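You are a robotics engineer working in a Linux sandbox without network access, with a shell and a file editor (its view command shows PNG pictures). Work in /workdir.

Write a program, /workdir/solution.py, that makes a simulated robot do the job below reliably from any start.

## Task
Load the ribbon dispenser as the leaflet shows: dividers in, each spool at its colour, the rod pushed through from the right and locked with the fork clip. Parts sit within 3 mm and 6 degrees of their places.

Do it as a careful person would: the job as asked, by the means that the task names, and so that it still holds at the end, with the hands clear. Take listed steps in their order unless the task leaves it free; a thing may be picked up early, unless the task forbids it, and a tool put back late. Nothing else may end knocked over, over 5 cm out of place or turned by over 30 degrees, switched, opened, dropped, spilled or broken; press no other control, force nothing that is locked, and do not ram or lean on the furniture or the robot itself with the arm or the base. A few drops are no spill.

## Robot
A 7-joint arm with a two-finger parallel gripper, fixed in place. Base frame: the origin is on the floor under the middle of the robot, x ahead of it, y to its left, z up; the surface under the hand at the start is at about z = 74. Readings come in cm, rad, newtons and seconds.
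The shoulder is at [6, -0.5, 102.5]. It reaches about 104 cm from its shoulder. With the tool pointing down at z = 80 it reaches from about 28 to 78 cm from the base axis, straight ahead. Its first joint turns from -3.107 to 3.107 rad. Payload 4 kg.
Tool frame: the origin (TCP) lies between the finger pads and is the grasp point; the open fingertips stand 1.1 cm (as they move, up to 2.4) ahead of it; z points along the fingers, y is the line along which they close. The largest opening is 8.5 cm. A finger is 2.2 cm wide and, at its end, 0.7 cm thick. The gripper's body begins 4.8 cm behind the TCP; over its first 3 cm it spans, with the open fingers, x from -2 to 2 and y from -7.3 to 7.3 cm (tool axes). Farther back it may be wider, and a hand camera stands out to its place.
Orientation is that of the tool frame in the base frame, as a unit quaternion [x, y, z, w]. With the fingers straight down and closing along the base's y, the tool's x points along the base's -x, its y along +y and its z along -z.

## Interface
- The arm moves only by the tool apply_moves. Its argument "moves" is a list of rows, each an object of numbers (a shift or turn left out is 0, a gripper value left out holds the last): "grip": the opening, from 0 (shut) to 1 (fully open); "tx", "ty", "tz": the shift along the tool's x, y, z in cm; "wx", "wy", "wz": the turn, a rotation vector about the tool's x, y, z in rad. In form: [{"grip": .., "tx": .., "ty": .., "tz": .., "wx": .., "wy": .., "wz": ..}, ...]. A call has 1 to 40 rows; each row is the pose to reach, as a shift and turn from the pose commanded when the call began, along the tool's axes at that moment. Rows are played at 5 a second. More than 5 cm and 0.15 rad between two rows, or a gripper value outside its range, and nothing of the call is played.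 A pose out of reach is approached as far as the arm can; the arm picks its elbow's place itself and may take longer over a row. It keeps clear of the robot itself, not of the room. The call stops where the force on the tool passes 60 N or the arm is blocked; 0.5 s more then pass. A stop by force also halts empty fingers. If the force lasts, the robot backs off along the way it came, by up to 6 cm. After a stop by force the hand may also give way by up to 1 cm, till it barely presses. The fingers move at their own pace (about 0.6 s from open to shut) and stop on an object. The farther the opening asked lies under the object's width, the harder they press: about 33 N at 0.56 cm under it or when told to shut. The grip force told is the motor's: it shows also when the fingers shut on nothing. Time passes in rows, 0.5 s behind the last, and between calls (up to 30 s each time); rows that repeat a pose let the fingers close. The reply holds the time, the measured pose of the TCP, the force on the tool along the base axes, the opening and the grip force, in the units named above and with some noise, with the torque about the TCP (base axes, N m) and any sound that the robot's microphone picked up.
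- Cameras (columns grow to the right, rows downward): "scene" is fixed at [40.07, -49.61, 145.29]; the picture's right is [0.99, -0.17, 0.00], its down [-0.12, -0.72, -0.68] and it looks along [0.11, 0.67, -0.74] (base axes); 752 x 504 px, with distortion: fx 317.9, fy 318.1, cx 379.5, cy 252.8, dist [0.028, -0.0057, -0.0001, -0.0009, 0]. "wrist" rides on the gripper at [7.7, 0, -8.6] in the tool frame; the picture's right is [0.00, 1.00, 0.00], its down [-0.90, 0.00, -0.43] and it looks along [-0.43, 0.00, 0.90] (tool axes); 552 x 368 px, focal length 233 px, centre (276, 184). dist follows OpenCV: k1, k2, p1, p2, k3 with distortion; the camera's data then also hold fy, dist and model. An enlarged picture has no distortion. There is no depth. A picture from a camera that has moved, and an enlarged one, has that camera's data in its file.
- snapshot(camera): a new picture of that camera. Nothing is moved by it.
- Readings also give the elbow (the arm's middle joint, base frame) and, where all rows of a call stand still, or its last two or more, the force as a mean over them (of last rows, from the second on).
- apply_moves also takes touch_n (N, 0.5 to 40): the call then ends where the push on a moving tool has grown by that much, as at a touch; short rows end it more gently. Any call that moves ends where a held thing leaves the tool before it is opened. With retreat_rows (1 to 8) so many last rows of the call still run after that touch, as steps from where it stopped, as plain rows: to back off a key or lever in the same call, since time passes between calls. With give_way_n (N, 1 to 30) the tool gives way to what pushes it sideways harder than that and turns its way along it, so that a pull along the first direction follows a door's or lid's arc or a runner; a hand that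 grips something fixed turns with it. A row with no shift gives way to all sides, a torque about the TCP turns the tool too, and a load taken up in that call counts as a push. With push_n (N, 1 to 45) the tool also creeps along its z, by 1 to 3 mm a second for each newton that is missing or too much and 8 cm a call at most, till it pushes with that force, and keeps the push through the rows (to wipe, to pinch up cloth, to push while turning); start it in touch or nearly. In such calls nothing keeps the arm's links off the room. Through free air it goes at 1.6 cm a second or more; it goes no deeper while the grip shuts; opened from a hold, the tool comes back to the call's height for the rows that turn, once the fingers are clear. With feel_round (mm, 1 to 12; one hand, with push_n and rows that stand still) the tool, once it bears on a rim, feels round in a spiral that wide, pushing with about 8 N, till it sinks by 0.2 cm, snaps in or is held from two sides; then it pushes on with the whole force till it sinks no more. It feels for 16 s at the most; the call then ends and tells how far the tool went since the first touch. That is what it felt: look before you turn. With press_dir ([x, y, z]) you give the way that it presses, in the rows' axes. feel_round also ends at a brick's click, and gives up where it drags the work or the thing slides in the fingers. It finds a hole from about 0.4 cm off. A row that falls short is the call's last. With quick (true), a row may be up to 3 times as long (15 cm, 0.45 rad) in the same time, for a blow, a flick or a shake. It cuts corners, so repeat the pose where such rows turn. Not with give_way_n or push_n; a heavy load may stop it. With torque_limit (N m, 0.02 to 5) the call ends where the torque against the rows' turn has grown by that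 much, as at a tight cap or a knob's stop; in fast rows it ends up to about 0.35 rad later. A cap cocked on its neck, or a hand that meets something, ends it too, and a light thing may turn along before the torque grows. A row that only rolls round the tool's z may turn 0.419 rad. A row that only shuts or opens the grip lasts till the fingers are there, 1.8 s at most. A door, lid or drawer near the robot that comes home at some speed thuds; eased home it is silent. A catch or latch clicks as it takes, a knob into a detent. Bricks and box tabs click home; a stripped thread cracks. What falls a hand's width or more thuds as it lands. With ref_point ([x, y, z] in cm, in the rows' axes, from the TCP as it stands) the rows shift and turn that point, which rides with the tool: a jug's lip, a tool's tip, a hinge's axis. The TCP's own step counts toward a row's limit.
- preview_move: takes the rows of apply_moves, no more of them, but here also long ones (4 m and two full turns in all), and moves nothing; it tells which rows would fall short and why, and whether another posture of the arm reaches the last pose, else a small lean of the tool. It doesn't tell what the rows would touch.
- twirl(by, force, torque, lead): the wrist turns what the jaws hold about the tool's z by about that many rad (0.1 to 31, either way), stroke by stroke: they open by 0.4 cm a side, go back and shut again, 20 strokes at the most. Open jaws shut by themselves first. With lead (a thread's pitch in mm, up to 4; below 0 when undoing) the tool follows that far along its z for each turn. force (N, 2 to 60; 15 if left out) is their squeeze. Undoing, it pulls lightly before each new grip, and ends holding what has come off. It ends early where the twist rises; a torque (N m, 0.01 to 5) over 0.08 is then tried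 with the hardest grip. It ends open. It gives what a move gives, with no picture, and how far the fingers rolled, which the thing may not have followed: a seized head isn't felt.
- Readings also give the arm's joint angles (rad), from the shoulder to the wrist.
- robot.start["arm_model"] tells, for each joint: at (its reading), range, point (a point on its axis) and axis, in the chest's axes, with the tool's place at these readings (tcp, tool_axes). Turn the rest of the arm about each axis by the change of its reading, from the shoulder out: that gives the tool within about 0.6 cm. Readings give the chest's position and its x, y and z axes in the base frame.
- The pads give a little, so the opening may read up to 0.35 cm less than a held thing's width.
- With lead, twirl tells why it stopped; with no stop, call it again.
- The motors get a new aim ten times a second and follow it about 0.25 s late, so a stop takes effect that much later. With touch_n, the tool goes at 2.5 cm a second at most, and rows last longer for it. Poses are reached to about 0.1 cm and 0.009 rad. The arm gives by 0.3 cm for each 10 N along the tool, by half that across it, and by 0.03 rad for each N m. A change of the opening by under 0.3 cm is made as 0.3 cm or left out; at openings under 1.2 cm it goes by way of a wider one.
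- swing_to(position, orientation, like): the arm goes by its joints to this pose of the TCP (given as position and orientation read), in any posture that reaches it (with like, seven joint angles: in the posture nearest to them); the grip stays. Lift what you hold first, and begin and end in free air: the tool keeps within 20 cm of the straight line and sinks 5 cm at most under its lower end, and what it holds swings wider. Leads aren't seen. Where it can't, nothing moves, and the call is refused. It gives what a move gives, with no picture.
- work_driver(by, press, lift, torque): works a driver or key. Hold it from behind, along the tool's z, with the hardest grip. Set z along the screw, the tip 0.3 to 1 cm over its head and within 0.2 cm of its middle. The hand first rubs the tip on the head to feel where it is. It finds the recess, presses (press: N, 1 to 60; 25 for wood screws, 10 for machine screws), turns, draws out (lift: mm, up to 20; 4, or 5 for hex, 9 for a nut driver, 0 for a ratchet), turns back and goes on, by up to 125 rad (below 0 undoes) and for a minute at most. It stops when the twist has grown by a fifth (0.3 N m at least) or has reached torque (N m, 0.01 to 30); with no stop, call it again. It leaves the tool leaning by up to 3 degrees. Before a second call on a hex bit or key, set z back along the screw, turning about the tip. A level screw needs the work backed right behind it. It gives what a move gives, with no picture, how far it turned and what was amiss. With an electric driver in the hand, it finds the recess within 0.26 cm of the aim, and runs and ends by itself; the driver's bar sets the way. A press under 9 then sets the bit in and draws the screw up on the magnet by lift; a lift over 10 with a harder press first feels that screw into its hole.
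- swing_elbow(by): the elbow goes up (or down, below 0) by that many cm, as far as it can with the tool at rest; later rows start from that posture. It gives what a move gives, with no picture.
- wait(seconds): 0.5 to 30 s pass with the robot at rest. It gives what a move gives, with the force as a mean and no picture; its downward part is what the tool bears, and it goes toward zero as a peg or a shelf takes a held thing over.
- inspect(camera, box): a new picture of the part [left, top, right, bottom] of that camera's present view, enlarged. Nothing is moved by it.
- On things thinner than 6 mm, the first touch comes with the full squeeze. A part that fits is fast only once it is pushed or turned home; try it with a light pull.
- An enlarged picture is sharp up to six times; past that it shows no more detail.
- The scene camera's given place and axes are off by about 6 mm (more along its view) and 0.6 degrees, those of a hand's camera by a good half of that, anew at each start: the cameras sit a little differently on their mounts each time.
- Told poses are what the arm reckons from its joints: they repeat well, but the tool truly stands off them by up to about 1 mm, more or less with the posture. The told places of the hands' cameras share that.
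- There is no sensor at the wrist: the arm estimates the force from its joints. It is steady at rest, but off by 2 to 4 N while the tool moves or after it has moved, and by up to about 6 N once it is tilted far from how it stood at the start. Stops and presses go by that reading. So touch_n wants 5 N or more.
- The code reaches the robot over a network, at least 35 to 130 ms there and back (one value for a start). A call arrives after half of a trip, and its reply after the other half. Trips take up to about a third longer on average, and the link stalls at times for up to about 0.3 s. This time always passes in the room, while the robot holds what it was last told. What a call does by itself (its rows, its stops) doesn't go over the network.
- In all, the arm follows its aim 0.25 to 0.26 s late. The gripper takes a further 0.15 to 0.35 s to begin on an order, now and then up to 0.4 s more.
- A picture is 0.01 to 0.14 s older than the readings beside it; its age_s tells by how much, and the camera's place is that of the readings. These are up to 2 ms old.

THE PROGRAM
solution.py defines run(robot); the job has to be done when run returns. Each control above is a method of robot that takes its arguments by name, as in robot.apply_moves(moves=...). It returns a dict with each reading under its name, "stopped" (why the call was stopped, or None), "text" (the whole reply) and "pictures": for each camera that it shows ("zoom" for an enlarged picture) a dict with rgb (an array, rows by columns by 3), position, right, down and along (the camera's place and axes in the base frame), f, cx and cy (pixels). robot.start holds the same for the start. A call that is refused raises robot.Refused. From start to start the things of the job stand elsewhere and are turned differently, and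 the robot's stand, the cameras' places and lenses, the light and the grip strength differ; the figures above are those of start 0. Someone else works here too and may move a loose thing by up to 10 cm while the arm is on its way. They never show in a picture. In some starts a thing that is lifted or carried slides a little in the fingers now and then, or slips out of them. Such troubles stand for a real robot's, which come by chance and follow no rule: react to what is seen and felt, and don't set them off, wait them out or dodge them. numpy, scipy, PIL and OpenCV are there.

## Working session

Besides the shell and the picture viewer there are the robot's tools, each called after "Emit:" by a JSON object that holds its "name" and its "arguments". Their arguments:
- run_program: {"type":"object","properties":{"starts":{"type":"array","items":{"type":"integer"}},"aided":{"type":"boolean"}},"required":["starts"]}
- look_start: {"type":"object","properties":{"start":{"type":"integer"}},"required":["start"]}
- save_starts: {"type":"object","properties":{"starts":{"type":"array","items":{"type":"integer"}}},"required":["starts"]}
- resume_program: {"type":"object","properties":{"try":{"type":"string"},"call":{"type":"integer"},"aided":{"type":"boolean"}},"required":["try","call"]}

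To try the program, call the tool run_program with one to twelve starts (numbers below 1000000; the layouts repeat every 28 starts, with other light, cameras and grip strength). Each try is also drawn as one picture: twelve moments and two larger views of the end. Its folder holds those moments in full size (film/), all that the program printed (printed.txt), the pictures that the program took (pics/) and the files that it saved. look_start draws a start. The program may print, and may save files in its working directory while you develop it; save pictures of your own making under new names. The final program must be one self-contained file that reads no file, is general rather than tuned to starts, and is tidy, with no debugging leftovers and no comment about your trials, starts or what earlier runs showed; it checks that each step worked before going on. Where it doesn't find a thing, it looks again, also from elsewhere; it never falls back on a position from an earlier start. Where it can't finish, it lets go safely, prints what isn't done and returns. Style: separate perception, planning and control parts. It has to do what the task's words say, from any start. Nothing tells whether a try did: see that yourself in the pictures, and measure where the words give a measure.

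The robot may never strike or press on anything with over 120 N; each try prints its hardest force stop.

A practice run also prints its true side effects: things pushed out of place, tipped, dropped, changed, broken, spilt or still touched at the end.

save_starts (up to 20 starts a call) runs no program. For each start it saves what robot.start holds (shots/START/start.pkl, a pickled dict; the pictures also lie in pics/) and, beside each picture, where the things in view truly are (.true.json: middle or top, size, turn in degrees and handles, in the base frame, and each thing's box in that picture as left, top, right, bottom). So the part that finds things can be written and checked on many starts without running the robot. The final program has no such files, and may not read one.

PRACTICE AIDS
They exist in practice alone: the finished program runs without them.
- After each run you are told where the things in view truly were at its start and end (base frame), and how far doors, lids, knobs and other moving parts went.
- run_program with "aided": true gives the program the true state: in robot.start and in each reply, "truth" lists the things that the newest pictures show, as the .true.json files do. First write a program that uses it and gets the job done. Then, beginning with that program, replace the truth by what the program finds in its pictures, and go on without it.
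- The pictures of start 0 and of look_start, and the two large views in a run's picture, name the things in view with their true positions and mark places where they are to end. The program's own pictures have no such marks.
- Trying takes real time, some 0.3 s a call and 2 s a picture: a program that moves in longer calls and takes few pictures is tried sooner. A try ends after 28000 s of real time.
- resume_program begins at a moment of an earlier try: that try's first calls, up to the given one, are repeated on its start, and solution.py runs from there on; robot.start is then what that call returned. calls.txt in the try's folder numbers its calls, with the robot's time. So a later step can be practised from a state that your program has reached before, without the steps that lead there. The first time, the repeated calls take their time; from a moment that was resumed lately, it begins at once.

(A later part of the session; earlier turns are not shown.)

```bash
cd /workdir && wc -l src/*.py && cat src/0_head.py src/a_geometry.py src/b_shapes.py
```

```text
    19 src/0_head.py
   196 src/a_geometry.py
   173 src/b_shapes.py
   140 src/c_views.py
   166 src/d_fit.py
   318 src/e_find.py
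   156 src/f_scene.py
   426 src/g_plan.py
   106 src/h_arm.py
   208 src/i_look.py
   242 src/j_job.py
  2150 total
"""Loads a ribbon dispenser: dividers, spools by colour, the rod, and the fork clip that locks it.

Perception fits models of the things to pictures of the hand's camera, planning
chooses grasps and places among them, and control moves the arm with a light
touch and checks each step.
"""

import re
from collections import defaultdict
from dataclasses import dataclass, replace
from functools import cached_property, lru_cache
from itertools import chain, cycle, product

import cv2
import numpy as np
from numpy.linalg import inv
from scipy import ndimage
from scipy.optimize import linear_sum_assignment
from scipy.spatial.transform import Rotation
# --------------------------------------------------------------------------
# Geometry: poses are 4 x 4 matrices, lengths are in cm
# --------------------------------------------------------------------------

EX, EY, EZ = np.eye(3)


def unit(v):
    v = np.asarray(v, float)
    return v / np.maximum(np.linalg.norm(v, axis=-1, keepdims=True), 1e-12)


def pose(R=None, t=(0, 0, 0)):
    T = np.eye(4)
    if R is not None:
        T[:3, :3] = R
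    T[:3, 3] = t
    return T


def shift(x=0.0, y=0.0, z=0.0):
    return pose(None, (x, y, z))


def turn(axis, degrees):
    return pose(Rotation.from_rotvec(np.radians(degrees) * unit(axis)).as_matrix())


def nudge(v):
    """The pose of a shift (first three numbers) and a rotation vector."""
    return pose(Rotation.from_rotvec(v[3:]).as_matrix(), v[:3])


def difference(T):
    """The inverse of nudge."""
    return np.r_[T[:3, 3], Rotation.from_matrix(T[:3, :3]).as_rotvec()]


def place(T, points):
    return np.asarray(points, float) @ T[:3, :3].T + T[:3, 3]


def moved(T, by):
    """The pose shifted along the base axes."""
    return pose(T[:3, :3], T[:3, 3] + by)


def raised(T, by):
    return moved(T, by * EZ)


def angle_between(a, b):
    return float(np.degrees(np.arccos(np.clip(unit(a) @ unit(b), -1, 1))))


def heading(v):
    return float(np.degrees(np.arctan2(v[1], v[0])))


class Solid:
    """A convex solid spanned by two rings of corners, painted in one tone."""

    def __init__(self, lower, upper, tone, rounded=False):
        lower, upper = np.asarray(lower, float), np.asarray(upper, float)
        self.tone = tone
        self.corners = np.vstack([lower, upper])
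        self.middle = self.corners.mean(0)
        self.radius = np.linalg.norm(self.corners - self.middle, axis=1).max()
        n = len(lower)
        nxt, prv = np.roll(np.arange(n), -1), np.roll(np.arange(n), 1)
        cap = unit(np.cross(lower[1] - lower[0], lower[2] - lower[1]))
        sides = unit(np.cross(lower[nxt] - lower, upper - lower))
        normals = np.vstack([sides, cap, cap])
        anchors = np.vstack([lower, lower[0], upper[0]])
        normals *= np.sign(np.sum(normals * (anchors - self.middle), 1))[:, None]
        self.normals, self.offsets = normals, np.sum(normals * anchors, 1)
        self.edges = []
        for i in range(n):
            self.edges += [(lower[i], lower[nxt[i]], normals[i], normals[n], True),
                           (upper[i], upper[nxt[i]], normals[i], normals[n + 1], True),
                           (lower[i], upper[i], normals[i], normals[prv[i]], not rounded)]
        self.faces = [np.array([lower[i], lower[nxt[i]], upper[nxt[i]], upper[i]])
                      for i in range(n)] + [lower, upper]

    def depth(self, points):
        """How far the points lie outside (below 0: inside)."""
        return (points @ self.normals.T - self.offsets).max(1)

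    def blocks(self, points, eye):
        """Which of the points does the solid hide from the eye?"""
        hidden = np.zeros(len(points), bool)
        ray = eye - points
        near = np.linalg.norm(np.cross(unit(ray), self.middle - points), axis=1) < self.radius
        if near.any():
            gap = self.offsets - points[near] @ self.normals.T
            rate = ray[near] @ self.normals.T
            t = gap / np.where(np.abs(rate) < 1e-9, 1e-9, rate)
            enter = np.where(rate < -1e-9, t, 0.0).max(1)
            leave = np.where(rate >= -1e-9, t, 1.0).min(1)
            hidden[near] = enter < leave
        return hidden


def _lift(outline, axis, at):
    return np.insert(np.asarray(outline, float), axis, at, axis=1)


def prism(outline, axis, lo, hi, tone):
    return Solid(_lift(outline, axis, lo), _lift(outline, axis, hi), tone)


def box(x0, x1, y0, y1, z0, z1, tone):
    return prism([(x0, y0), (x1, y0), (x1, y1), (x0, y1)], 2, z0, z1, tone)


def circle(radius, centre=(0, 0), n=32):
    a = 2 * np.pi * (np.arange(n) + 0.5) / n
    return np.asarray(centre) + radius * np.c_[np.cos(a), np.sin(a)]


def cone(axis, lo, hi, r_lo, r_hi, tone, n=32):
    return Solid(_lift(circle(r_lo, n=n), axis, lo), _lift(circle(r_hi, n=n), axis, hi),
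                 tone, rounded=True)


def ring(axis, at, facing, centre, radius):
    """A circle drawn on a face: the edge of a dot or of a hole."""
    points = _lift(circle(radius, centre, 16), axis, at)
    normal = np.eye(3)[axis] * facing
    return [(a, b, normal, normal, True) for a, b in zip(points, np.roll(points, -1, 0))]


def mirrored(outline):
    """An outline completed by its mirror image in the first coordinate."""
    return list(outline) + [(-a, b) for a, b in reversed(outline)]


class Shape:
    """Solids and drawn lines, with points spread along their edges and faces."""

    def __init__(self, solids, lines=(), step=0.25):
        self.solids = solids
        self.corners = np.vstack([s.corners for s in solids])
        self.low, self.high = self.corners.min(0), self.corners.max(0)
        self.middle = (self.low + self.high) / 2
        self.radius = np.linalg.norm(self.corners - self.middle, axis=1).max()
        self._sample_edges(lines, step)
        self._sample_faces(max(2 * step, 0.4))
        self.cloud = np.vstack([self.point[self.convex], self.skin])

    def _sample_edges(self, lines, step):
        rows = []
        groups = [(s.edges, s.tone) for s in self.solids] + [(lines, "line")]
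        for edges, tone in groups:
            for a, b, n1, n2, sharp in edges:
                length = np.linalg.norm(b - a)
                count = int(round(length / step)) or int(length > 0.3 * step)
                rows += [(a + (b - a) * (k + 0.5) / count, (b - a) / length, n1, n2, sharp, tone)
                         for k in range(count)]
        point, along, n1, n2, sharp, tone = (np.array(c) for c in zip(*rows))
        plus, minus = unit(n1 + n2), unit(n1 - n2)
        outer, left, right = (self.depth(point + 0.02 * d) < 0 for d in (plus, minus, -minus))
        drawn = tone == "line"
        convex = ~outer & ~left & ~right
        concave = sharp & outer & (left != right)
        keep = convex | concave | drawn
        away = np.where(concave[:, None], np.where(left[:, None], -minus, minus), plus)
        self.point, self.along, self.n1, self.n2 = point[keep], along[keep], n1[keep], n2[keep]
        self.sharp, self.tone, self.away = sharp[keep], tone[keep], away[keep]
        self.convex = (convex & ~drawn)[keep]

    def _sample_faces(self, step):
        rng = np.random.default_rng(0)
        points, normals, tones = [], [], []
        for solid in self.solids:
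            for face, normal in zip(solid.faces, solid.normals):
                for b, c in zip(face[1:-1], face[2:]):
                    area = np.linalg.norm(np.cross(b - face[0], c - face[0])) / 2
                    weights = rng.dirichlet([1, 1, 1], int(area / step ** 2 + rng.random()))
                    points += list(weights @ np.array([face[0], b, c]))
                    normals += [normal] * len(weights)
                    tones += [solid.tone] * len(weights)
        points, normals = np.array(points), np.array(normals)
        keep = self.depth(points + 0.02 * normals) > 0
        self.skin, self.skin_normal, self.skin_tone = points[keep], normals[keep], np.array(tones)[keep]

    def depth(self, points):
        return np.min([s.depth(points) for s in self.solids], axis=0)

    def nearest(self, points, limit):
        """About how near the nearest of the points comes, if that is under the limit."""
        points = points[np.all((points > self.low - limit) & (points < self.high + limit), axis=1)]
        return min(self.depth(points).min(), limit) if len(points) else limit

    def blocks(self, points, eye):
        return np.any([s.blocks(points, eye) for s in self.solids], axis=0)


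# --------------------------------------------------------------------------
# The things of the job and the hand, as shapes
#
# Every shape has z up and y along the rod's line. The dispenser's origin is
# on the table under its middle dot, and its y points from the end that takes
# the rod (the leaflet's right) to the end with the guide for the clip.
# --------------------------------------------------------------------------

TABLE_Z = 74.0
COLOURS = ("red", "yellow", "green", "blue", "pink")
PITCH = 2.85
FLOOR_Z, HOLE_Z, WALL_TOP, GUIDE_TOP, SIDE_TOP = 1.46, 4.03, 5.84, 4.03, 2.96
WALL_IN, WALL_OUT, GUIDE_IN = 6.93, 7.72, 8.28
BAY_Y = [PITCH * k for k in (2, 1, 0, -1, -2)]
SLOT_Y = [PITCH * k for k in (1.5, 0.5, -0.5, -1.5)]
FLOOR_DOTS, FRONT_DOTS = [(0, FLOOR_Z + 0.05)], [(-4.0, 0.95), (-3.46, 2.18)]  # x and z
RACK_Y = [4.5 * k for k in (-2, -1, 0, 1, 2)]
REST_FLOOR, RACK_TOP, ROD_REST_Z = 0.59, 1.76, 2.45
DIVIDER_TOP, SPOOL_SEAT_Z, SPOOL_REST_Z = 5.4, 3.98, 3.05
SPOOL_RADIUS, SPOOL_HALF = 2.48, 1.115
KNOB_RADIUS, KNOB_LENGTH, ROD_LENGTH = 1.18, 2.52, 17.68
CLIP_HEAD, CLIP_BLADE, CLIP_Y = 1.61, 4.72, 7.97


def dispenser_shape():
    wall = mirrored([(3.41, FLOOR_Z), (3.41, SIDE_TOP), (1.4, WALL_TOP)])
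    block = mirrored([(1.18, FLOOR_Z), (1.18, 2.66), (1.11, SIDE_TOP)])
    solids = [box(-4.53, 4.53, -9.9, 10.4, 0.3, 0.9, "dark"),
              box(-3.41, 3.41, -WALL_OUT, 9.01, 0.9, FLOOR_Z, "white")]
    lines = []
    for s in (-1, 1):
        solids += [prism(wall, 1, s * WALL_IN, s * WALL_OUT, "white"),
                   box(s * 3.01, s * 3.41, -WALL_IN, WALL_IN, FLOOR_Z, SIDE_TOP, "white"),
                   box(s * 0.88, s * 2.1, GUIDE_IN, 8.675, FLOOR_Z, GUIDE_TOP, "white"),
                   box(s * 1.56, s * 2.1, WALL_OUT, GUIDE_IN, FLOOR_Z, GUIDE_TOP - 0.1, "white")]
        solids += [prism([(y + a, b) for a, b in block], 0, s * 2.61, s * 3.01, "white")
                   for y in BAY_Y]
        lines += ring(1, s * WALL_OUT, s, (0, HOLE_Z), 0.585)
        lines += ring(1, s * WALL_IN, -s, (0, HOLE_Z), 0.585)
    for y in BAY_Y:
        lines += ring(2, FLOOR_Z + 0.02, 1, (0, y), 0.745)
        lines += ring(2, 0.92, 1, (-4.0, y), 0.475)
        lines += ring(0, -3.43, -1, (y, 2.18), 0.575)
    return Shape(solids, lines, step=0.3)


def divider_shape():
    foot = mirrored([(2.7, 0), (2.925, 0.25), (2.925, 1.46), (1.19, 3.37)])
    solids = [prism(foot, 1, -0.185, 0.185, "black"),
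              box(-1.19, 1.19, -0.185, 0.185, 3.37, DIVIDER_TOP, "black")]
    lines = [e for s in (-1, 1) for e in ring(1, s * 0.185, s, (0, 2.56), 0.675)]
    return Shape(solids, lines, step=0.12)


def spool_shape(colour):
    solids = [cone(1, -0.94, 0.94, 2.37, 2.37, colour)]
    lines = []
    for s in (-1, 1):
        solids.append(cone(1, s * 0.94, s * SPOOL_HALF, SPOOL_RADIUS, SPOOL_RADIUS, "mixed"))
        for radius in (0.64, 1.11, 1.9):
            lines += ring(1, s * SPOOL_HALF, s, (0, 0), radius)
    shape = Shape(solids, lines, step=0.25)
    on_label = np.abs(np.hypot(shape.skin[:, 0], shape.skin[:, 2]) - 1.5) < 0.3
    shape.skin_tone[on_label] = colour
    return shape


def rod_shape():
    knob = [(-KNOB_LENGTH, 1.03), (-2.37, KNOB_RADIUS), (-0.15, KNOB_RADIUS), (0, 1.03)]
    shaft = [(0, 0.5), (15.02, 0.5), (15.49, 0.285), (16.28, 0.285)]
    point = [(16.28, 0.5), (16.6, 0.5), (ROD_LENGTH, 0.13)]
    return Shape([cone(1, a, b, ra, rb, tone, n=20)
                  for profile, tone in ((knob, "black"), (shaft, "metal"), (point, "metal"))
                  for (a, ra), (b, rb) in zip(profile, profile[1:])], step=0.18)


def clip_shape():
    prong = [(0.37, -1.845), (1.48, -1.845), (1.48, -4.44), (1.29, -CLIP_BLADE),
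             (0.65, -CLIP_BLADE), (0.37, -4.23)]
    solids = [box(-1.48, 1.48, -0.58, 0.58, 0, CLIP_HEAD, "orange"),
              box(-1.48, 1.48, -0.21, 0.21, -1.845, 0, "orange")]
    solids += [prism([(s * a, b) for a, b in prong], 1, -0.21, 0.21, "orange") for s in (-1, 1)]
    return Shape(solids, step=0.15)


def rack_shape():
    ends = [-11.2] + [y + s * 0.31 for y in RACK_Y for s in (-1, 1)] + [11.2]
    return Shape([box(-3.59, 3.59, -11.2, 11.2, 0, REST_FLOOR, "grey")]
                 + [box(-2.49, 2.49, a, b, REST_FLOOR, RACK_TOP, "grey")
                    for a, b in zip(ends[::2], ends[1::2])], step=0.4)


def spool_rest_shape():
    return Shape([box(-2.58, 2.58, -13.5, 13.5, 0, REST_FLOOR, "grey")]
                 + [box(s * 1.84, s * 2.58, -13.5, 13.5, REST_FLOOR, 1.18, "grey")
                    for s in (-1, 1)], step=0.4)


def rod_rest_shape():
    solids = [box(-1.99, 1.99, -6.75, 6.75, 0, REST_FLOOR, "grey")]
    for s in (-1, 1):
        solids.append(box(-0.65, 0.65, s * 5.55, s * 6.75, REST_FLOOR, ROD_REST_Z - 0.45, "grey"))
        solids += [box(t * 0.65, t * 1.99, s * 5.55, s * 6.75, REST_FLOOR, 2.78, "grey") for t in (-1, 1)]
    return Shape(solids, step=0.4)


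def finger_reach(width):
    """How far the fingertips stand ahead of the TCP at this opening."""
    return float(np.sqrt(5.75 ** 2 - (width / 2 - 0.57) ** 2)) - 3.33


def link(a, b, half_thickness, half_width):
    along = unit(np.subtract(b, a)) * half_thickness
    across = np.array([-along[1], along[0]])
    a, b = a - along, b + along
    return prism([a + across, b + across, b - across, a - across], 0, -half_width, half_width, "hand")


def finger_solids(width):
    tip, h = finger_reach(width), width / 2
    solids = []
    for s in (-1, 1):
        back = [(s * (h + a), tip - b) for a, b in ((0.65, 0.6), (1.2, 1.0), (1.4, 3.75), (0.65, 3.75))]
        knuckle, elbow = (s * (h + 0.75), tip - 4.45), (s * (h + 2.55), tip - 5.0)
        solids += [box(-1.09, 1.09, s * h, s * (h + 0.65), tip - 3.75, tip, "hand"), prism(back, 0, -0.8, 0.8, "hand"),
                   link((s * 1.32, -7.75), knuckle, 0.6, 1.95), link(knuckle, elbow, 0.65, 1.35),
                   link(elbow, (s * (5.6 + h / 7), -6.3 - h / 2), 0.7, 1.35),
                   prism(mirrored([(1.1, 0), (1.75, s * 1.2), (1.75, s * 3)]), 2, -7, -5, "hand")]
    return solids + [box(-3.4, 3.4, -3.8, 3.8, -10, -6.8, "hand")]


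@lru_cache(maxsize=None)
def _hand_shapes(width):
    body = [cone(2, -13, -8.2, 4.2, 3.8, "hand", n=12), cone(2, -31, -13, 4.8, 4.7, "hand", n=12),
            box(3.0, 9.7, -1.8, 1.8, -12.2, -8.2, "hand"), box(-7.3, -3.0, -1.8, 1.8, -13, -8, "hand"),
            box(3.0, 7.5, -4.7, 4.7, -16.5, -13.5, "hand")]
    return Shape(finger_solids(width), step=0.3), Shape(body, step=1.0)


def fingers_shape(width):
    return _hand_shapes(round(min(max(width, 0.0), 8.5), 1))[0]


def hand_body_shape():
    return _hand_shapes(8.5)[1]


def on_table(T):
    return raised(T, TABLE_Z - T[2, 3])


def clearance(shape, T, placed, limit=1.0):
    """About how far a placed shape keeps from the table and from the others, up to a limit."""
    points = place(T, shape.cloud)
    gaps = [points[:, 2].min() - TABLE_Z, limit]
    for other, U in placed:
        if np.linalg.norm(place(T, shape.middle) - place(U, other.middle)) < shape.radius + other.radius + limit:
            gaps += [other.nearest(place(inv(U), points), limit),
                     shape.nearest(place(inv(T) @ U, other.cloud), limit)]
    return float(min(gaps))


def overlaps(shape, T, placed):
    """Does a placed shape take up much of the room of one of the others?"""
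    core = place(T, shape.skin - 0.17 * shape.skin_normal)
    return any(np.mean(other.depth(place(inv(U), core)) < 0.05) > 0.3 for other, U in placed)


DISPENSER, DIVIDER, ROD, CLIP = dispenser_shape(), divider_shape(), rod_shape(), clip_shape()
RACK, SPOOL_REST, ROD_REST = rack_shape(), spool_rest_shape(), rod_rest_shape()
SPOOLS = {colour: spool_shape(colour) for colour in COLOURS}
```

```bash
cd /workdir && cat src/g_plan.py
```

```text
# --------------------------------------------------------------------------
# Planning: reach, routes, grasps and places to put things
# --------------------------------------------------------------------------

SHOULDER = np.array([6.0, -0.5, 102.5])
UPPER_ARM, FOREARM, HAND_LENGTH = 42.1, 31.45, 30.95
HAND_DOWN = turn(EX, 180)  # fingers down, camera on the side of +x
OPEN = 8.5


def posture(T):
    """The easiest joint angles with the elbow upright for a tool pose, and their strain.

    The strain is 0 at ease, and infinite out of reach or beyond the end of a joint.
    """
    wrist = place(T, (0, 0, -HAND_LENGTH)) - SHOULDER
    span = np.linalg.norm(wrist)
    if not 28 < span < 72.3:
        return None, np.inf
    swing = np.arctan2(wrist[1], wrist[0])
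    lean = np.arccos(wrist[2] / span) - np.arccos((UPPER_ARM ** 2 + span ** 2 - FOREARM ** 2) / (2 * UPPER_ARM * span))
    bend = np.arccos((span ** 2 - UPPER_ARM ** 2 - FOREARM ** 2) / (2 * UPPER_ARM * FOREARM))
    R = (Rotation.from_euler("ZY", [swing, lean + bend]).as_matrix().T @ T[:3, :3]) * (-1, -1, 1)
    options = []
    for side in (1, -1):
        roll, twist = -np.arctan2(side * R[1, 2], side * R[0, 2]), -np.arctan2(side * R[2, 1], -side * R[2, 0])
        flex = side * np.arccos(np.clip(R[2, 2], -1, 1))
        shares = [(1.0 - bend) / 0.7, (abs(roll) - 1.1) / 1.0, min(0.5 - flex, 0.4) / 0.5,
                  (abs(flex) - 1.6) / 0.35, (abs(twist) - 1.9) / 0.95]
        options.append((np.array([swing, lean, 0, bend, roll, flex, twist]),
                        np.inf if max(shares) > 1 else float(np.sum(np.maximum(shares, 0) ** 2))))
    return min(options, key=lambda option: option[1])


def strain(T):
    return posture(T)[1]


def lean_and_twist(T):
    """A tool's lean from the vertical as a rotation vector, and its twist about the vertical."""
    axis = np.cross(-EZ, T[:3, 2])
    lean = unit(axis) * np.radians(angle_between(-EZ, T[:3, 2]))
    twist = heading(Rotation.from_rotvec(-lean).apply(T[:3, 0]))
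    outward = heading(place(T, (0, 0, -HAND_LENGTH)) - SHOULDER)
    return lean, outward + (twist - outward + 180) % 360 - 180


def between(start, goal):
    """Tool poses from one to the other that never twist the wrist across the end of its range."""
    (lean_a, twist_a), (lean_b, twist_b) = lean_and_twist(start), lean_and_twist(goal)
    count = 1 + int(max(np.linalg.norm(goal[:3, 3] - start[:3, 3]) / 4.2,
                        (np.radians(abs(twist_b - twist_a)) + np.linalg.norm(lean_b - lean_a)) / 0.14))
    return [nudge(np.r_[start[:3, 3] + s * (goal - start)[:3, 3], lean_a + s * (lean_b - lean_a)])
            @ turn(EZ, twist_a + s * (twist_b - twist_a)) @ HAND_DOWN for s in np.linspace(0, 1, count + 1)]


def lowest(T, load=None):
    """The height of the lowest point of the hand and of what it holds."""
    points = [fingers_shape(0).corners, fingers_shape(OPEN).corners, hand_body_shape().corners]
    if load is not None:
        points.append(load)
    return place(T, np.vstack(points))[:, 2].min()


def route(start, goal, floor, load=None):
    """Poses that lead up, across with everything above the floor, and down to the goal."""
    start, end = (raised(T, max(floor - lowest(T, load), 0)) for T in (start, goal))
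    return [raised(T, max(floor - lowest(T, load), 0)) for T in between(start, end)] + [goal]


def overlooks():
    """Tool poses, in pairs, from which the camera sees the back and the front of the bench."""
    places = ((60, -10), (50, 14), (62, 18), (50, -18), (60, 2), (46, 28))
    tilts = cycle([turn(EY, -23) @ HAND_DOWN, turn(EY, -15) @ HAND_DOWN])
    return [moved(R, (x, y, TABLE_Z + 46) - place(R, CAMERA_MOUNT[:3, 3])) for (x, y), R in zip(places, tilts)]


def ring_of_vantages(point, floor):
    """Tool poses from which the camera sees a point from three sides."""
    outward = turn(EZ, heading(point - SHOULDER))
    return [vantage(point, 21, floor, like=outward @ turn(EY, -tilt) @ turn(EZ, twist) @ HAND_DOWN)
            for tilt, twist in ((8, 85), (25, 0), (8, -85))]


def vantage(point, distance, floor, load=None, like=None, aside=0.0):
    """A tool pose from which the camera sees a point just above the fingertips."""
    sight = CAMERA_MOUNT @ turn(EX, 7) @ shift(aside, 0, distance)
    outward = turn(EZ, heading(point - SHOULDER))
    options = [(0.0, like)] if like is not None else []
    options += [(0.5 + abs(tilt - 18) / 40, outward @ turn(EY, -tilt) @ HAND_DOWN) for tilt in range(-12, 43, 6)]
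    poses = []
    for cost, R in options:
        T = pose(R[:3, :3], point - R[:3, :3] @ sight[:3, 3])
        T = raised(T, max(floor - lowest(T, load), 0))
        poses.append((cost + 0.6 * strain(T), T))
    cost, T = min(poses, key=lambda option: option[0])
    if cost == np.inf:
        raise Setback("no place to look from")
    return T


def likeliest(patches, last_seen, searched):
    """Where to look among (place, area) patches: at one of a part's size, near by and not yet searched."""
    def doubt(patch):
        near, area = patch
        return (abs(np.log(area / 8)) + np.linalg.norm((near - last_seen)[:2]) / 10
                + 1.5 * sum(np.linalg.norm((near - spot)[:2]) < 2.5 for spot in searched))

    return min(patches, key=doubt)[0]


@dataclass(eq=False)
class Grasp:
    tool: np.ndarray  # in the part's frame
    width: float
    opening: float
    cost: float
    to_seat: bool = True


def pinch(point, approach, closing, width, depth):
    """The tool pose that has a point on the pads' middle line, so far behind the fingertips."""
    R = np.c_[np.cross(closing, approach), closing, approach]
    return pose(R, point - R[:, 2] * (finger_reach(width) - depth))


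def slanted_pinch(z, far_face, slant, width):
    """Pads on the sides of a flat part, slanted out of its plane, down to its far face."""
    T = pinch(np.array([0, 0, z]), turn(EX, slant)[:3, :3] @ -EZ, EX, width, 0)
    into, tip = np.sign(slant) * EY, finger_reach(width)
    low_side = np.sign(T[:3, 0] @ into) * min((90 - abs(slant)) / 35, 1)
    T = T @ shift(-0.95 * low_side, 0, 0.15)
    corners = place(T, [(-1.09, 0, tip), (1.09, 0, tip)])
    return moved(T, into * (far_face - (corners @ into).max()))


@lru_cache(maxsize=None)
def grasps_of(kind):
    """The ways to hold a part, apart from those that its symmetries give."""
    def about(axis, degrees):
        return turn(axis, degrees)[:3, :3] @ -EZ

    def both(angles):
        return sorted({s * a for a in angles for s in (-1, 1)})

    if kind == "divider":
        return ([Grasp(pinch(np.array([0, 0, z]), about(EY, a), EY, 0.37, depth), 0.37, opening,
                       abs(a) / 40 + cost, abs(a) < 50)
                 for a in both((0, 8, 14, 20, 28, 40, 60, 85))
                 for z, depth, opening, cost in ((4.1, 1.1, 1.7, 0), (4.6, 0.7, 1.5, 0.7), (4.6, 0.2, 1.3, 1.5))]
                + [Grasp(slanted_pinch(4.35, 0.14, a, 2.36), 2.36, 3.5, 1.5 + abs(abs(a) - 45) / 30, abs(a) < 60)
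                   for a in both((35, 45, 55, 70, 90))]
                + [Grasp(slanted_pinch(0.85, 0.14, a, 5.8), 5.8, 7.0, 4, False) for a in both((70, 90))]
                + [Grasp(pinch(np.array([x, 0, z]), about(EY, a), EY, 0.37, 0.3), 0.37, 1.4, 4, False)
                   for x, z, angles in ((2.2, 1, (60, 90, 135, 180)), (-2.2, 1, (-60, -90, -135, 180)),
                                        (0, 0.7, (150, 180, -150))) for a in angles])
    if kind == "spool":
        return ([Grasp(pinch(np.zeros(3), about(EX, a), EX, 4.9, 0.5 + abs(a) / 50), 4.9, opening,
                       abs(a) / 15 + cost, a == 0)
                 for a in both((0, 15, 30)) for opening, cost in ((6.8, 0), (5.7, 0.5))]
                + [Grasp(slanted_pinch(0, 0.9, a, 4.9), 4.9, opening, 2 + abs(abs(a) - 45) / 30 + cost, False)
                   for a in both((35, 45, 55, 70, 90)) for opening, cost in ((6.8, 0), (5.7, 0.5))])
    if kind == "rod":
        return ([Grasp(pinch(np.array([0, -1.6, 0]), about(EX, a), -EX, 2.36, 0.45), 2.36, 4.0, cost)
                 for a, cost in ((21, 0), (18, 0.4))]
                + [Grasp(pinch(np.array([0, y, 0]), about(EX, a), s * EX, width, 0.4), width, width + 1.3,
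                         2 + abs(a) / 20 + y / 10, False)
                   for y, width in ((-1.25, 2.36), (2.5, 1.0), (6, 1.0), (9, 1.0))
                   for a in both((0, 20)) for s in (-1, 1)])
    return ([Grasp(slanted_pinch(z, 0.5, a, 2.94), 2.94, opening, abs(abs(a) - 45) / 20 + cost + z - 0.8, abs(a) < 62)
             for a in both((35, 40, 45, 52, 60, 75, 90)) for z in (0.8, 1.3) for opening, cost in ((4.4, 0), (3.6, 0.6))]
            + [Grasp(slanted_pinch(z, far_face, a, 2.94), 2.94, 4.0, cost, False)
               for z in (-1, -2.5, -3.7) for a in both((70, 90)) for far_face, cost in ((0.8, 3), (0.15, 4))]
            + [Grasp(pinch(np.array([0, 0, 0.9]), about(EY, a), EY, 1.16, 0.4), 1.16, 2.4, 2.5 + abs(a) / 40, abs(a) < 50)
               for a in both((0, 20, 45, 70, 90))])


def symmetries(kind):
    """The turns that leave a part looking the same."""
    flips = [np.eye(4)] if kind == "rod" else [np.eye(4), turn(EZ, 180)]
    rolls = range(0, 360, 10) if kind in ("rod", "spool") else [0]
    return [turn(EY, roll) @ flip for roll in rolls for flip in flips]


@dataclass(eq=False)
class Target:
    """A place for a part, which it enters from so far off along a way."""
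    pose: np.ndarray
    way: np.ndarray
    standoff: float
    fixture: Thing = None
    is_final: bool = False
    cost: float = 0.0


@dataclass
class Plan:
    pick: np.ndarray
    grasp: Grasp
    target: Target


def pose_cost(T):
    lean = angle_between(T[:3, 2], -EZ)
    return np.inf if lean > 65 else strain(T) + (lean / 40) ** 2


def hand_room(T, width, placed):
    """The least gap that the fingers, at this opening, and the hand's body keep."""
    return min(clearance(fingers_shape(width), T, placed, 0.6), clearance(hand_body_shape(), T, placed, 1.3) - 0.7)


def pick_cost(scene, part, T, grasp):
    """What it costs to come down on a part at this tool pose; infinite if the hand has no room."""
    others = scene.placed(part)
    lifted = [(part.shape, raised(part.pose, 0.1))]
    if strain(raised(T, 9)) == np.inf or hand_room(T, grasp.width, others) < -0.08:
        return np.inf
    room = min(hand_room(raised(T, h), grasp.opening, others + lifted) for h in (0.15, 1.2, 3, 6))
    return np.inf if room < 0.08 else 2 * (0.6 - room)


def place_cost(scene, part, T, grasp, target):
    """What it costs to bring the hand to this tool pose along the target's way, and off it."""
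    others = scene.placed(part)
    far = moved(T, target.way * target.standoff)
    if max(strain(raised(far, 6)), strain(raised(T, 6))) == np.inf:
        return np.inf
    way_in = [moved(T, target.way * back) for back in np.arange(0, target.standoff, 1.5)] + [far, raised(far, 4)]
    way_out = [raised(T, height) for height in (0, 1.5, 3, 5)]
    room = np.inf
    for U, width in chain(product(way_out, [release_opening(grasp)]), product(way_in, [grasp.width])):
        room = min(room, hand_room(U, width, others))
        if room < -0.08:
            return np.inf
    return strain(far) + 2 * (0.6 - room)


def release_opening(grasp):
    return min(grasp.opening, grasp.width + 1.1)


def cheapest(options, true_cost, patience=60):
    """Of (rough cost, option) pairs, the option that costs least once the rest of its cost is added."""
    best, choice = np.inf, None
    for k, (cost, option) in enumerate(sorted((o for o in options if o[0] < np.inf), key=lambda o: o[0])):
        if cost >= best or (choice is not None and k > patience):
            break
        cost += true_cost(option)
        if cost < best:
            best, choice = cost, option
    return best, choice


def plan_place(scene, part, grasp, targets):
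    """The best target for a part in this grasp: (cost, (target, turn of the part in it))."""
    options = [(target.cost + pose_cost(target.pose @ turned @ grasp.tool), (target, turned))
               for target in targets if grasp.to_seat or not target.is_final
               for turned in symmetries(part.kind)
               if (target.pose @ turned @ grasp.tool)[2, 2] < -0.4]
    return cheapest(options, lambda o: place_cost(scene, part, o[0].pose @ o[1] @ grasp.tool, grasp, o[0]), 6)


def levelled(part):
    """The pose of a flat part that leans sideways, as if its raised side lay as low as the other."""
    x, _, z = part.pose[:3, :3].T
    level = unit(np.cross(EZ, z))
    level *= np.sign(level @ x)
    return raised(pose(np.c_[level, np.cross(z, level), z], part.pose[:3, 3]), -abs(x[2]) * part.shape.high[0])


def pick_frames(part):
    """The frames in which to lay out a part's grasps, with their costs; level pads miss no thin edge."""
    if part.kind in ("rod", "spool"):
        return [(pose(facing(part.pose[:3, 1], 0)[:3, :3], part.pose[:3, 3]), 0)]
    if abs(part.pose[2, 1]) > 0.9 and abs(part.pose[2, 0]) > 0.06:
        return [(levelled(part), 0), (part.pose, 1.5)]
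    return [(part.pose, 0)]


def plan_pick(scene, part, onward_cost):
    """The best way to take a part, given what each grasp costs afterwards: (tool pose, grasp)."""
    tools = [(P @ turned @ grasp.tool, grasp, cost) for P, cost in pick_frames(part)
             for grasp in grasps_of(part.kind) for turned in symmetries(part.kind)]
    options = [(cost + grasp.cost + pose_cost(T), (T, grasp)) for T, grasp, cost in tools if T[2, 2] < -0.4]
    onward_cost = lru_cache(maxsize=None)(onward_cost)

    def rest_of_cost(option):
        onward = onward_cost(option[1])
        return onward + pick_cost(scene, part, *option) if onward < np.inf else np.inf

    return cheapest(options, rest_of_cost, 25)[1]


def plan_transfer(scene, part, targets):
    places = {}

    def onward_cost(grasp):
        cost, places[grasp] = plan_place(scene, part, grasp, targets)
        return cost

    pick = plan_pick(scene, part, onward_cost)
    return pick and Plan(*pick, places[pick[1]][0])


def free_spot(scene, part, offsets):
    """A point of the table, near the middle of the bench, with room at these offsets from it."""
    spots = scene.bare_spots
    for shape, T in scene.placed(part):
        spots = spots[shape.depth(place(inv(T), spots + EZ * 0.5)) > 1]
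    if not len(spots):
        return None
    grid = np.round(spots[:, :2] - spots[:, :2].min(0)).astype(int) + 1
    bare = np.zeros(grid.max(0) + 2, bool)
    bare[tuple(grid.T)] = True
    room = ndimage.distance_transform_edt(bare)
    least = np.min([ndimage.map_coordinates(room, (grid + offset[:2]).T, order=0) for offset in offsets], axis=0)
    score = np.minimum(least, 8) - 0.12 * np.abs(np.hypot(*spots[:, :2].T) - 57)
    score -= 0.04 * np.linalg.norm(spots - scene.dispenser.pose[:3, 3], axis=1)
    return spots[score.argmax()] if least[score.argmax()] > 3 else None


def table_targets(scene, part, upright=False):
    """Places on the bare table from which a part is easy to take in the grasp that seats it."""
    lying = {"rod": shift(0, -7, KNOB_RADIUS - 0.03) @ turn(EX, -2.4),
             "clip": shift(0, 0, 0.58) @ turn(EX, 85.5),
             "divider": shift(0, 2.6, 0.185) @ turn(EX, 90),
             "spool": shift(z=SPOOL_RADIUS) if upright else shift(z=SPOOL_HALF) @ turn(EX, 90)}[part.kind]
    targets = []
    for degrees in (0, 25, -25, 50, -50, 90, -90):
        if part is scene.rod:
            R = turn(EZ, heading(scene.dispenser.pose[:3, 0]) + degrees)
            spot = free_spot(scene, part, [R[:3, 1] * y for y in (-9, -4, 0, 5, 10)])
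        else:
            spot = free_spot(scene, part, [np.zeros(3)])
            R = None if spot is None else turn(EZ, heading(spot - SHOULDER) + degrees - 90)
        if spot is not None:
            targets.append(Target(shift(*spot) @ R @ lying, EZ, 2.0, cost=abs(degrees) / 50))
    return targets


def rest_targets(scene, part):
    """The free places for a part in the rest that it came from."""
    rest = {"divider": scene.rack, "spool": scene.spool_rest}.get(part.kind)
    if rest is None or rest.pose is None:
        return []
    others = scene.placed(part, rest)
    return [Target(T, EZ, 2.5, rest) for T in scene.seats(rest, part)[::3]
            if clearance(part.shape, raised(T, 1.5), others, 1.8) > 1.5]


def leads_on(scene, part, target):
    """Could a part that is set down there be taken on to its seat?"""
    before, part.pose = part.pose, target.pose
    plan = plan_transfer(scene, part, final_targets(scene, part))
    part.pose = before
    return plan is not None


def stopovers(scene, part, use_rest=True):
    """Lists of places, best first, where a part can be set down to be taken in a better grasp."""
    if use_rest:
        yield [target for target in rest_targets(scene, part) if leads_on(scene, part, target)]
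    for upright in (True, False) if part.kind == "spool" else (False,):
        yield [target for target in table_targets(scene, part, upright) if leads_on(scene, part, target)]


def final_targets(scene, part):
    """The seat in the dispenser that a part goes to next."""
    seat = scene.vacant(scene.homes(part), part)[:1]
    if part is scene.rod:
        return [Target(T, -T[:3, 1], ROD_LENGTH + 1.5, scene.dispenser, True) for T in seat]
    standoff = {"divider": 3.5, "spool": 6.5, "clip": 5.3}[part.kind]
    return [Target(T, EZ, standoff, scene.dispenser, True) for T in seat]


def rod_target_like(scene, T):
    """The rod's target, rolled as a rod in this pose is."""
    target = final_targets(scene, scene.rod)[0]
    return replace(target, pose=min((target.pose @ turned for turned in symmetries("rod")),
                                    key=lambda U: angle_between(U[:3, 2], T[:3, 2])))


def due_parts(scene):
    """The parts that may go in next, in the leaflet's order; one that lies in the way comes first."""
    waiting = [part for part in scene.parts if not scene.is_home(part)]
    return sorted((part for part in waiting if part.kind == waiting[0].kind),
                  key=lambda part: part.pose is None or not scene.in_dispenser(part))


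def plan_part(scene, part):
    """How to take a part to its seat, or else to a stopover."""
    for targets in chain([final_targets(scene, part)], stopovers(scene, part)):
        plan = plan_transfer(scene, part, targets)
        if plan:
            return plan
    return None


def next_part(scene):
    """The part to take next: one that can be reached, if there is such."""
    due = due_parts(scene)
    found = [part for part in due if part.pose is not None]
    if not found:
        raise Setback(f"the {due[0].name} was not found")
    return next((part for part in found[:-1] if plan_part(scene, part)), found[-1])


def plan_put(scene, part, grasp, misses):
    """Where the held part goes: its seat, after some misses a stopover, at last any bare spot."""
    first = [final_targets(scene, part)] if misses < 3 and part in due_parts(scene) else []
    for targets in chain(first, stopovers(scene, part, misses < 5), [table_targets(scene, part)]):
        _, choice = plan_place(scene, part, grasp, targets)
        if choice:
            target, turned = choice
            return replace(target, pose=target.pose @ turned)
    raise Setback(f"there is no room for the {part.name}")


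def plan_press(scene):
    """The tool pose that has the shut fingertips on the clip's head."""
    head = place(scene.clip.pose, (0, 0, CLIP_HEAD))
    tools = [pinch(head, -EZ, side * scene.dispenser.pose[:3, k], 0, 0) for k in (0, 1) for side in (-1, 1)]
    return min(tools, key=lambda T: strain(T) + strain(raised(T, 6)))
```

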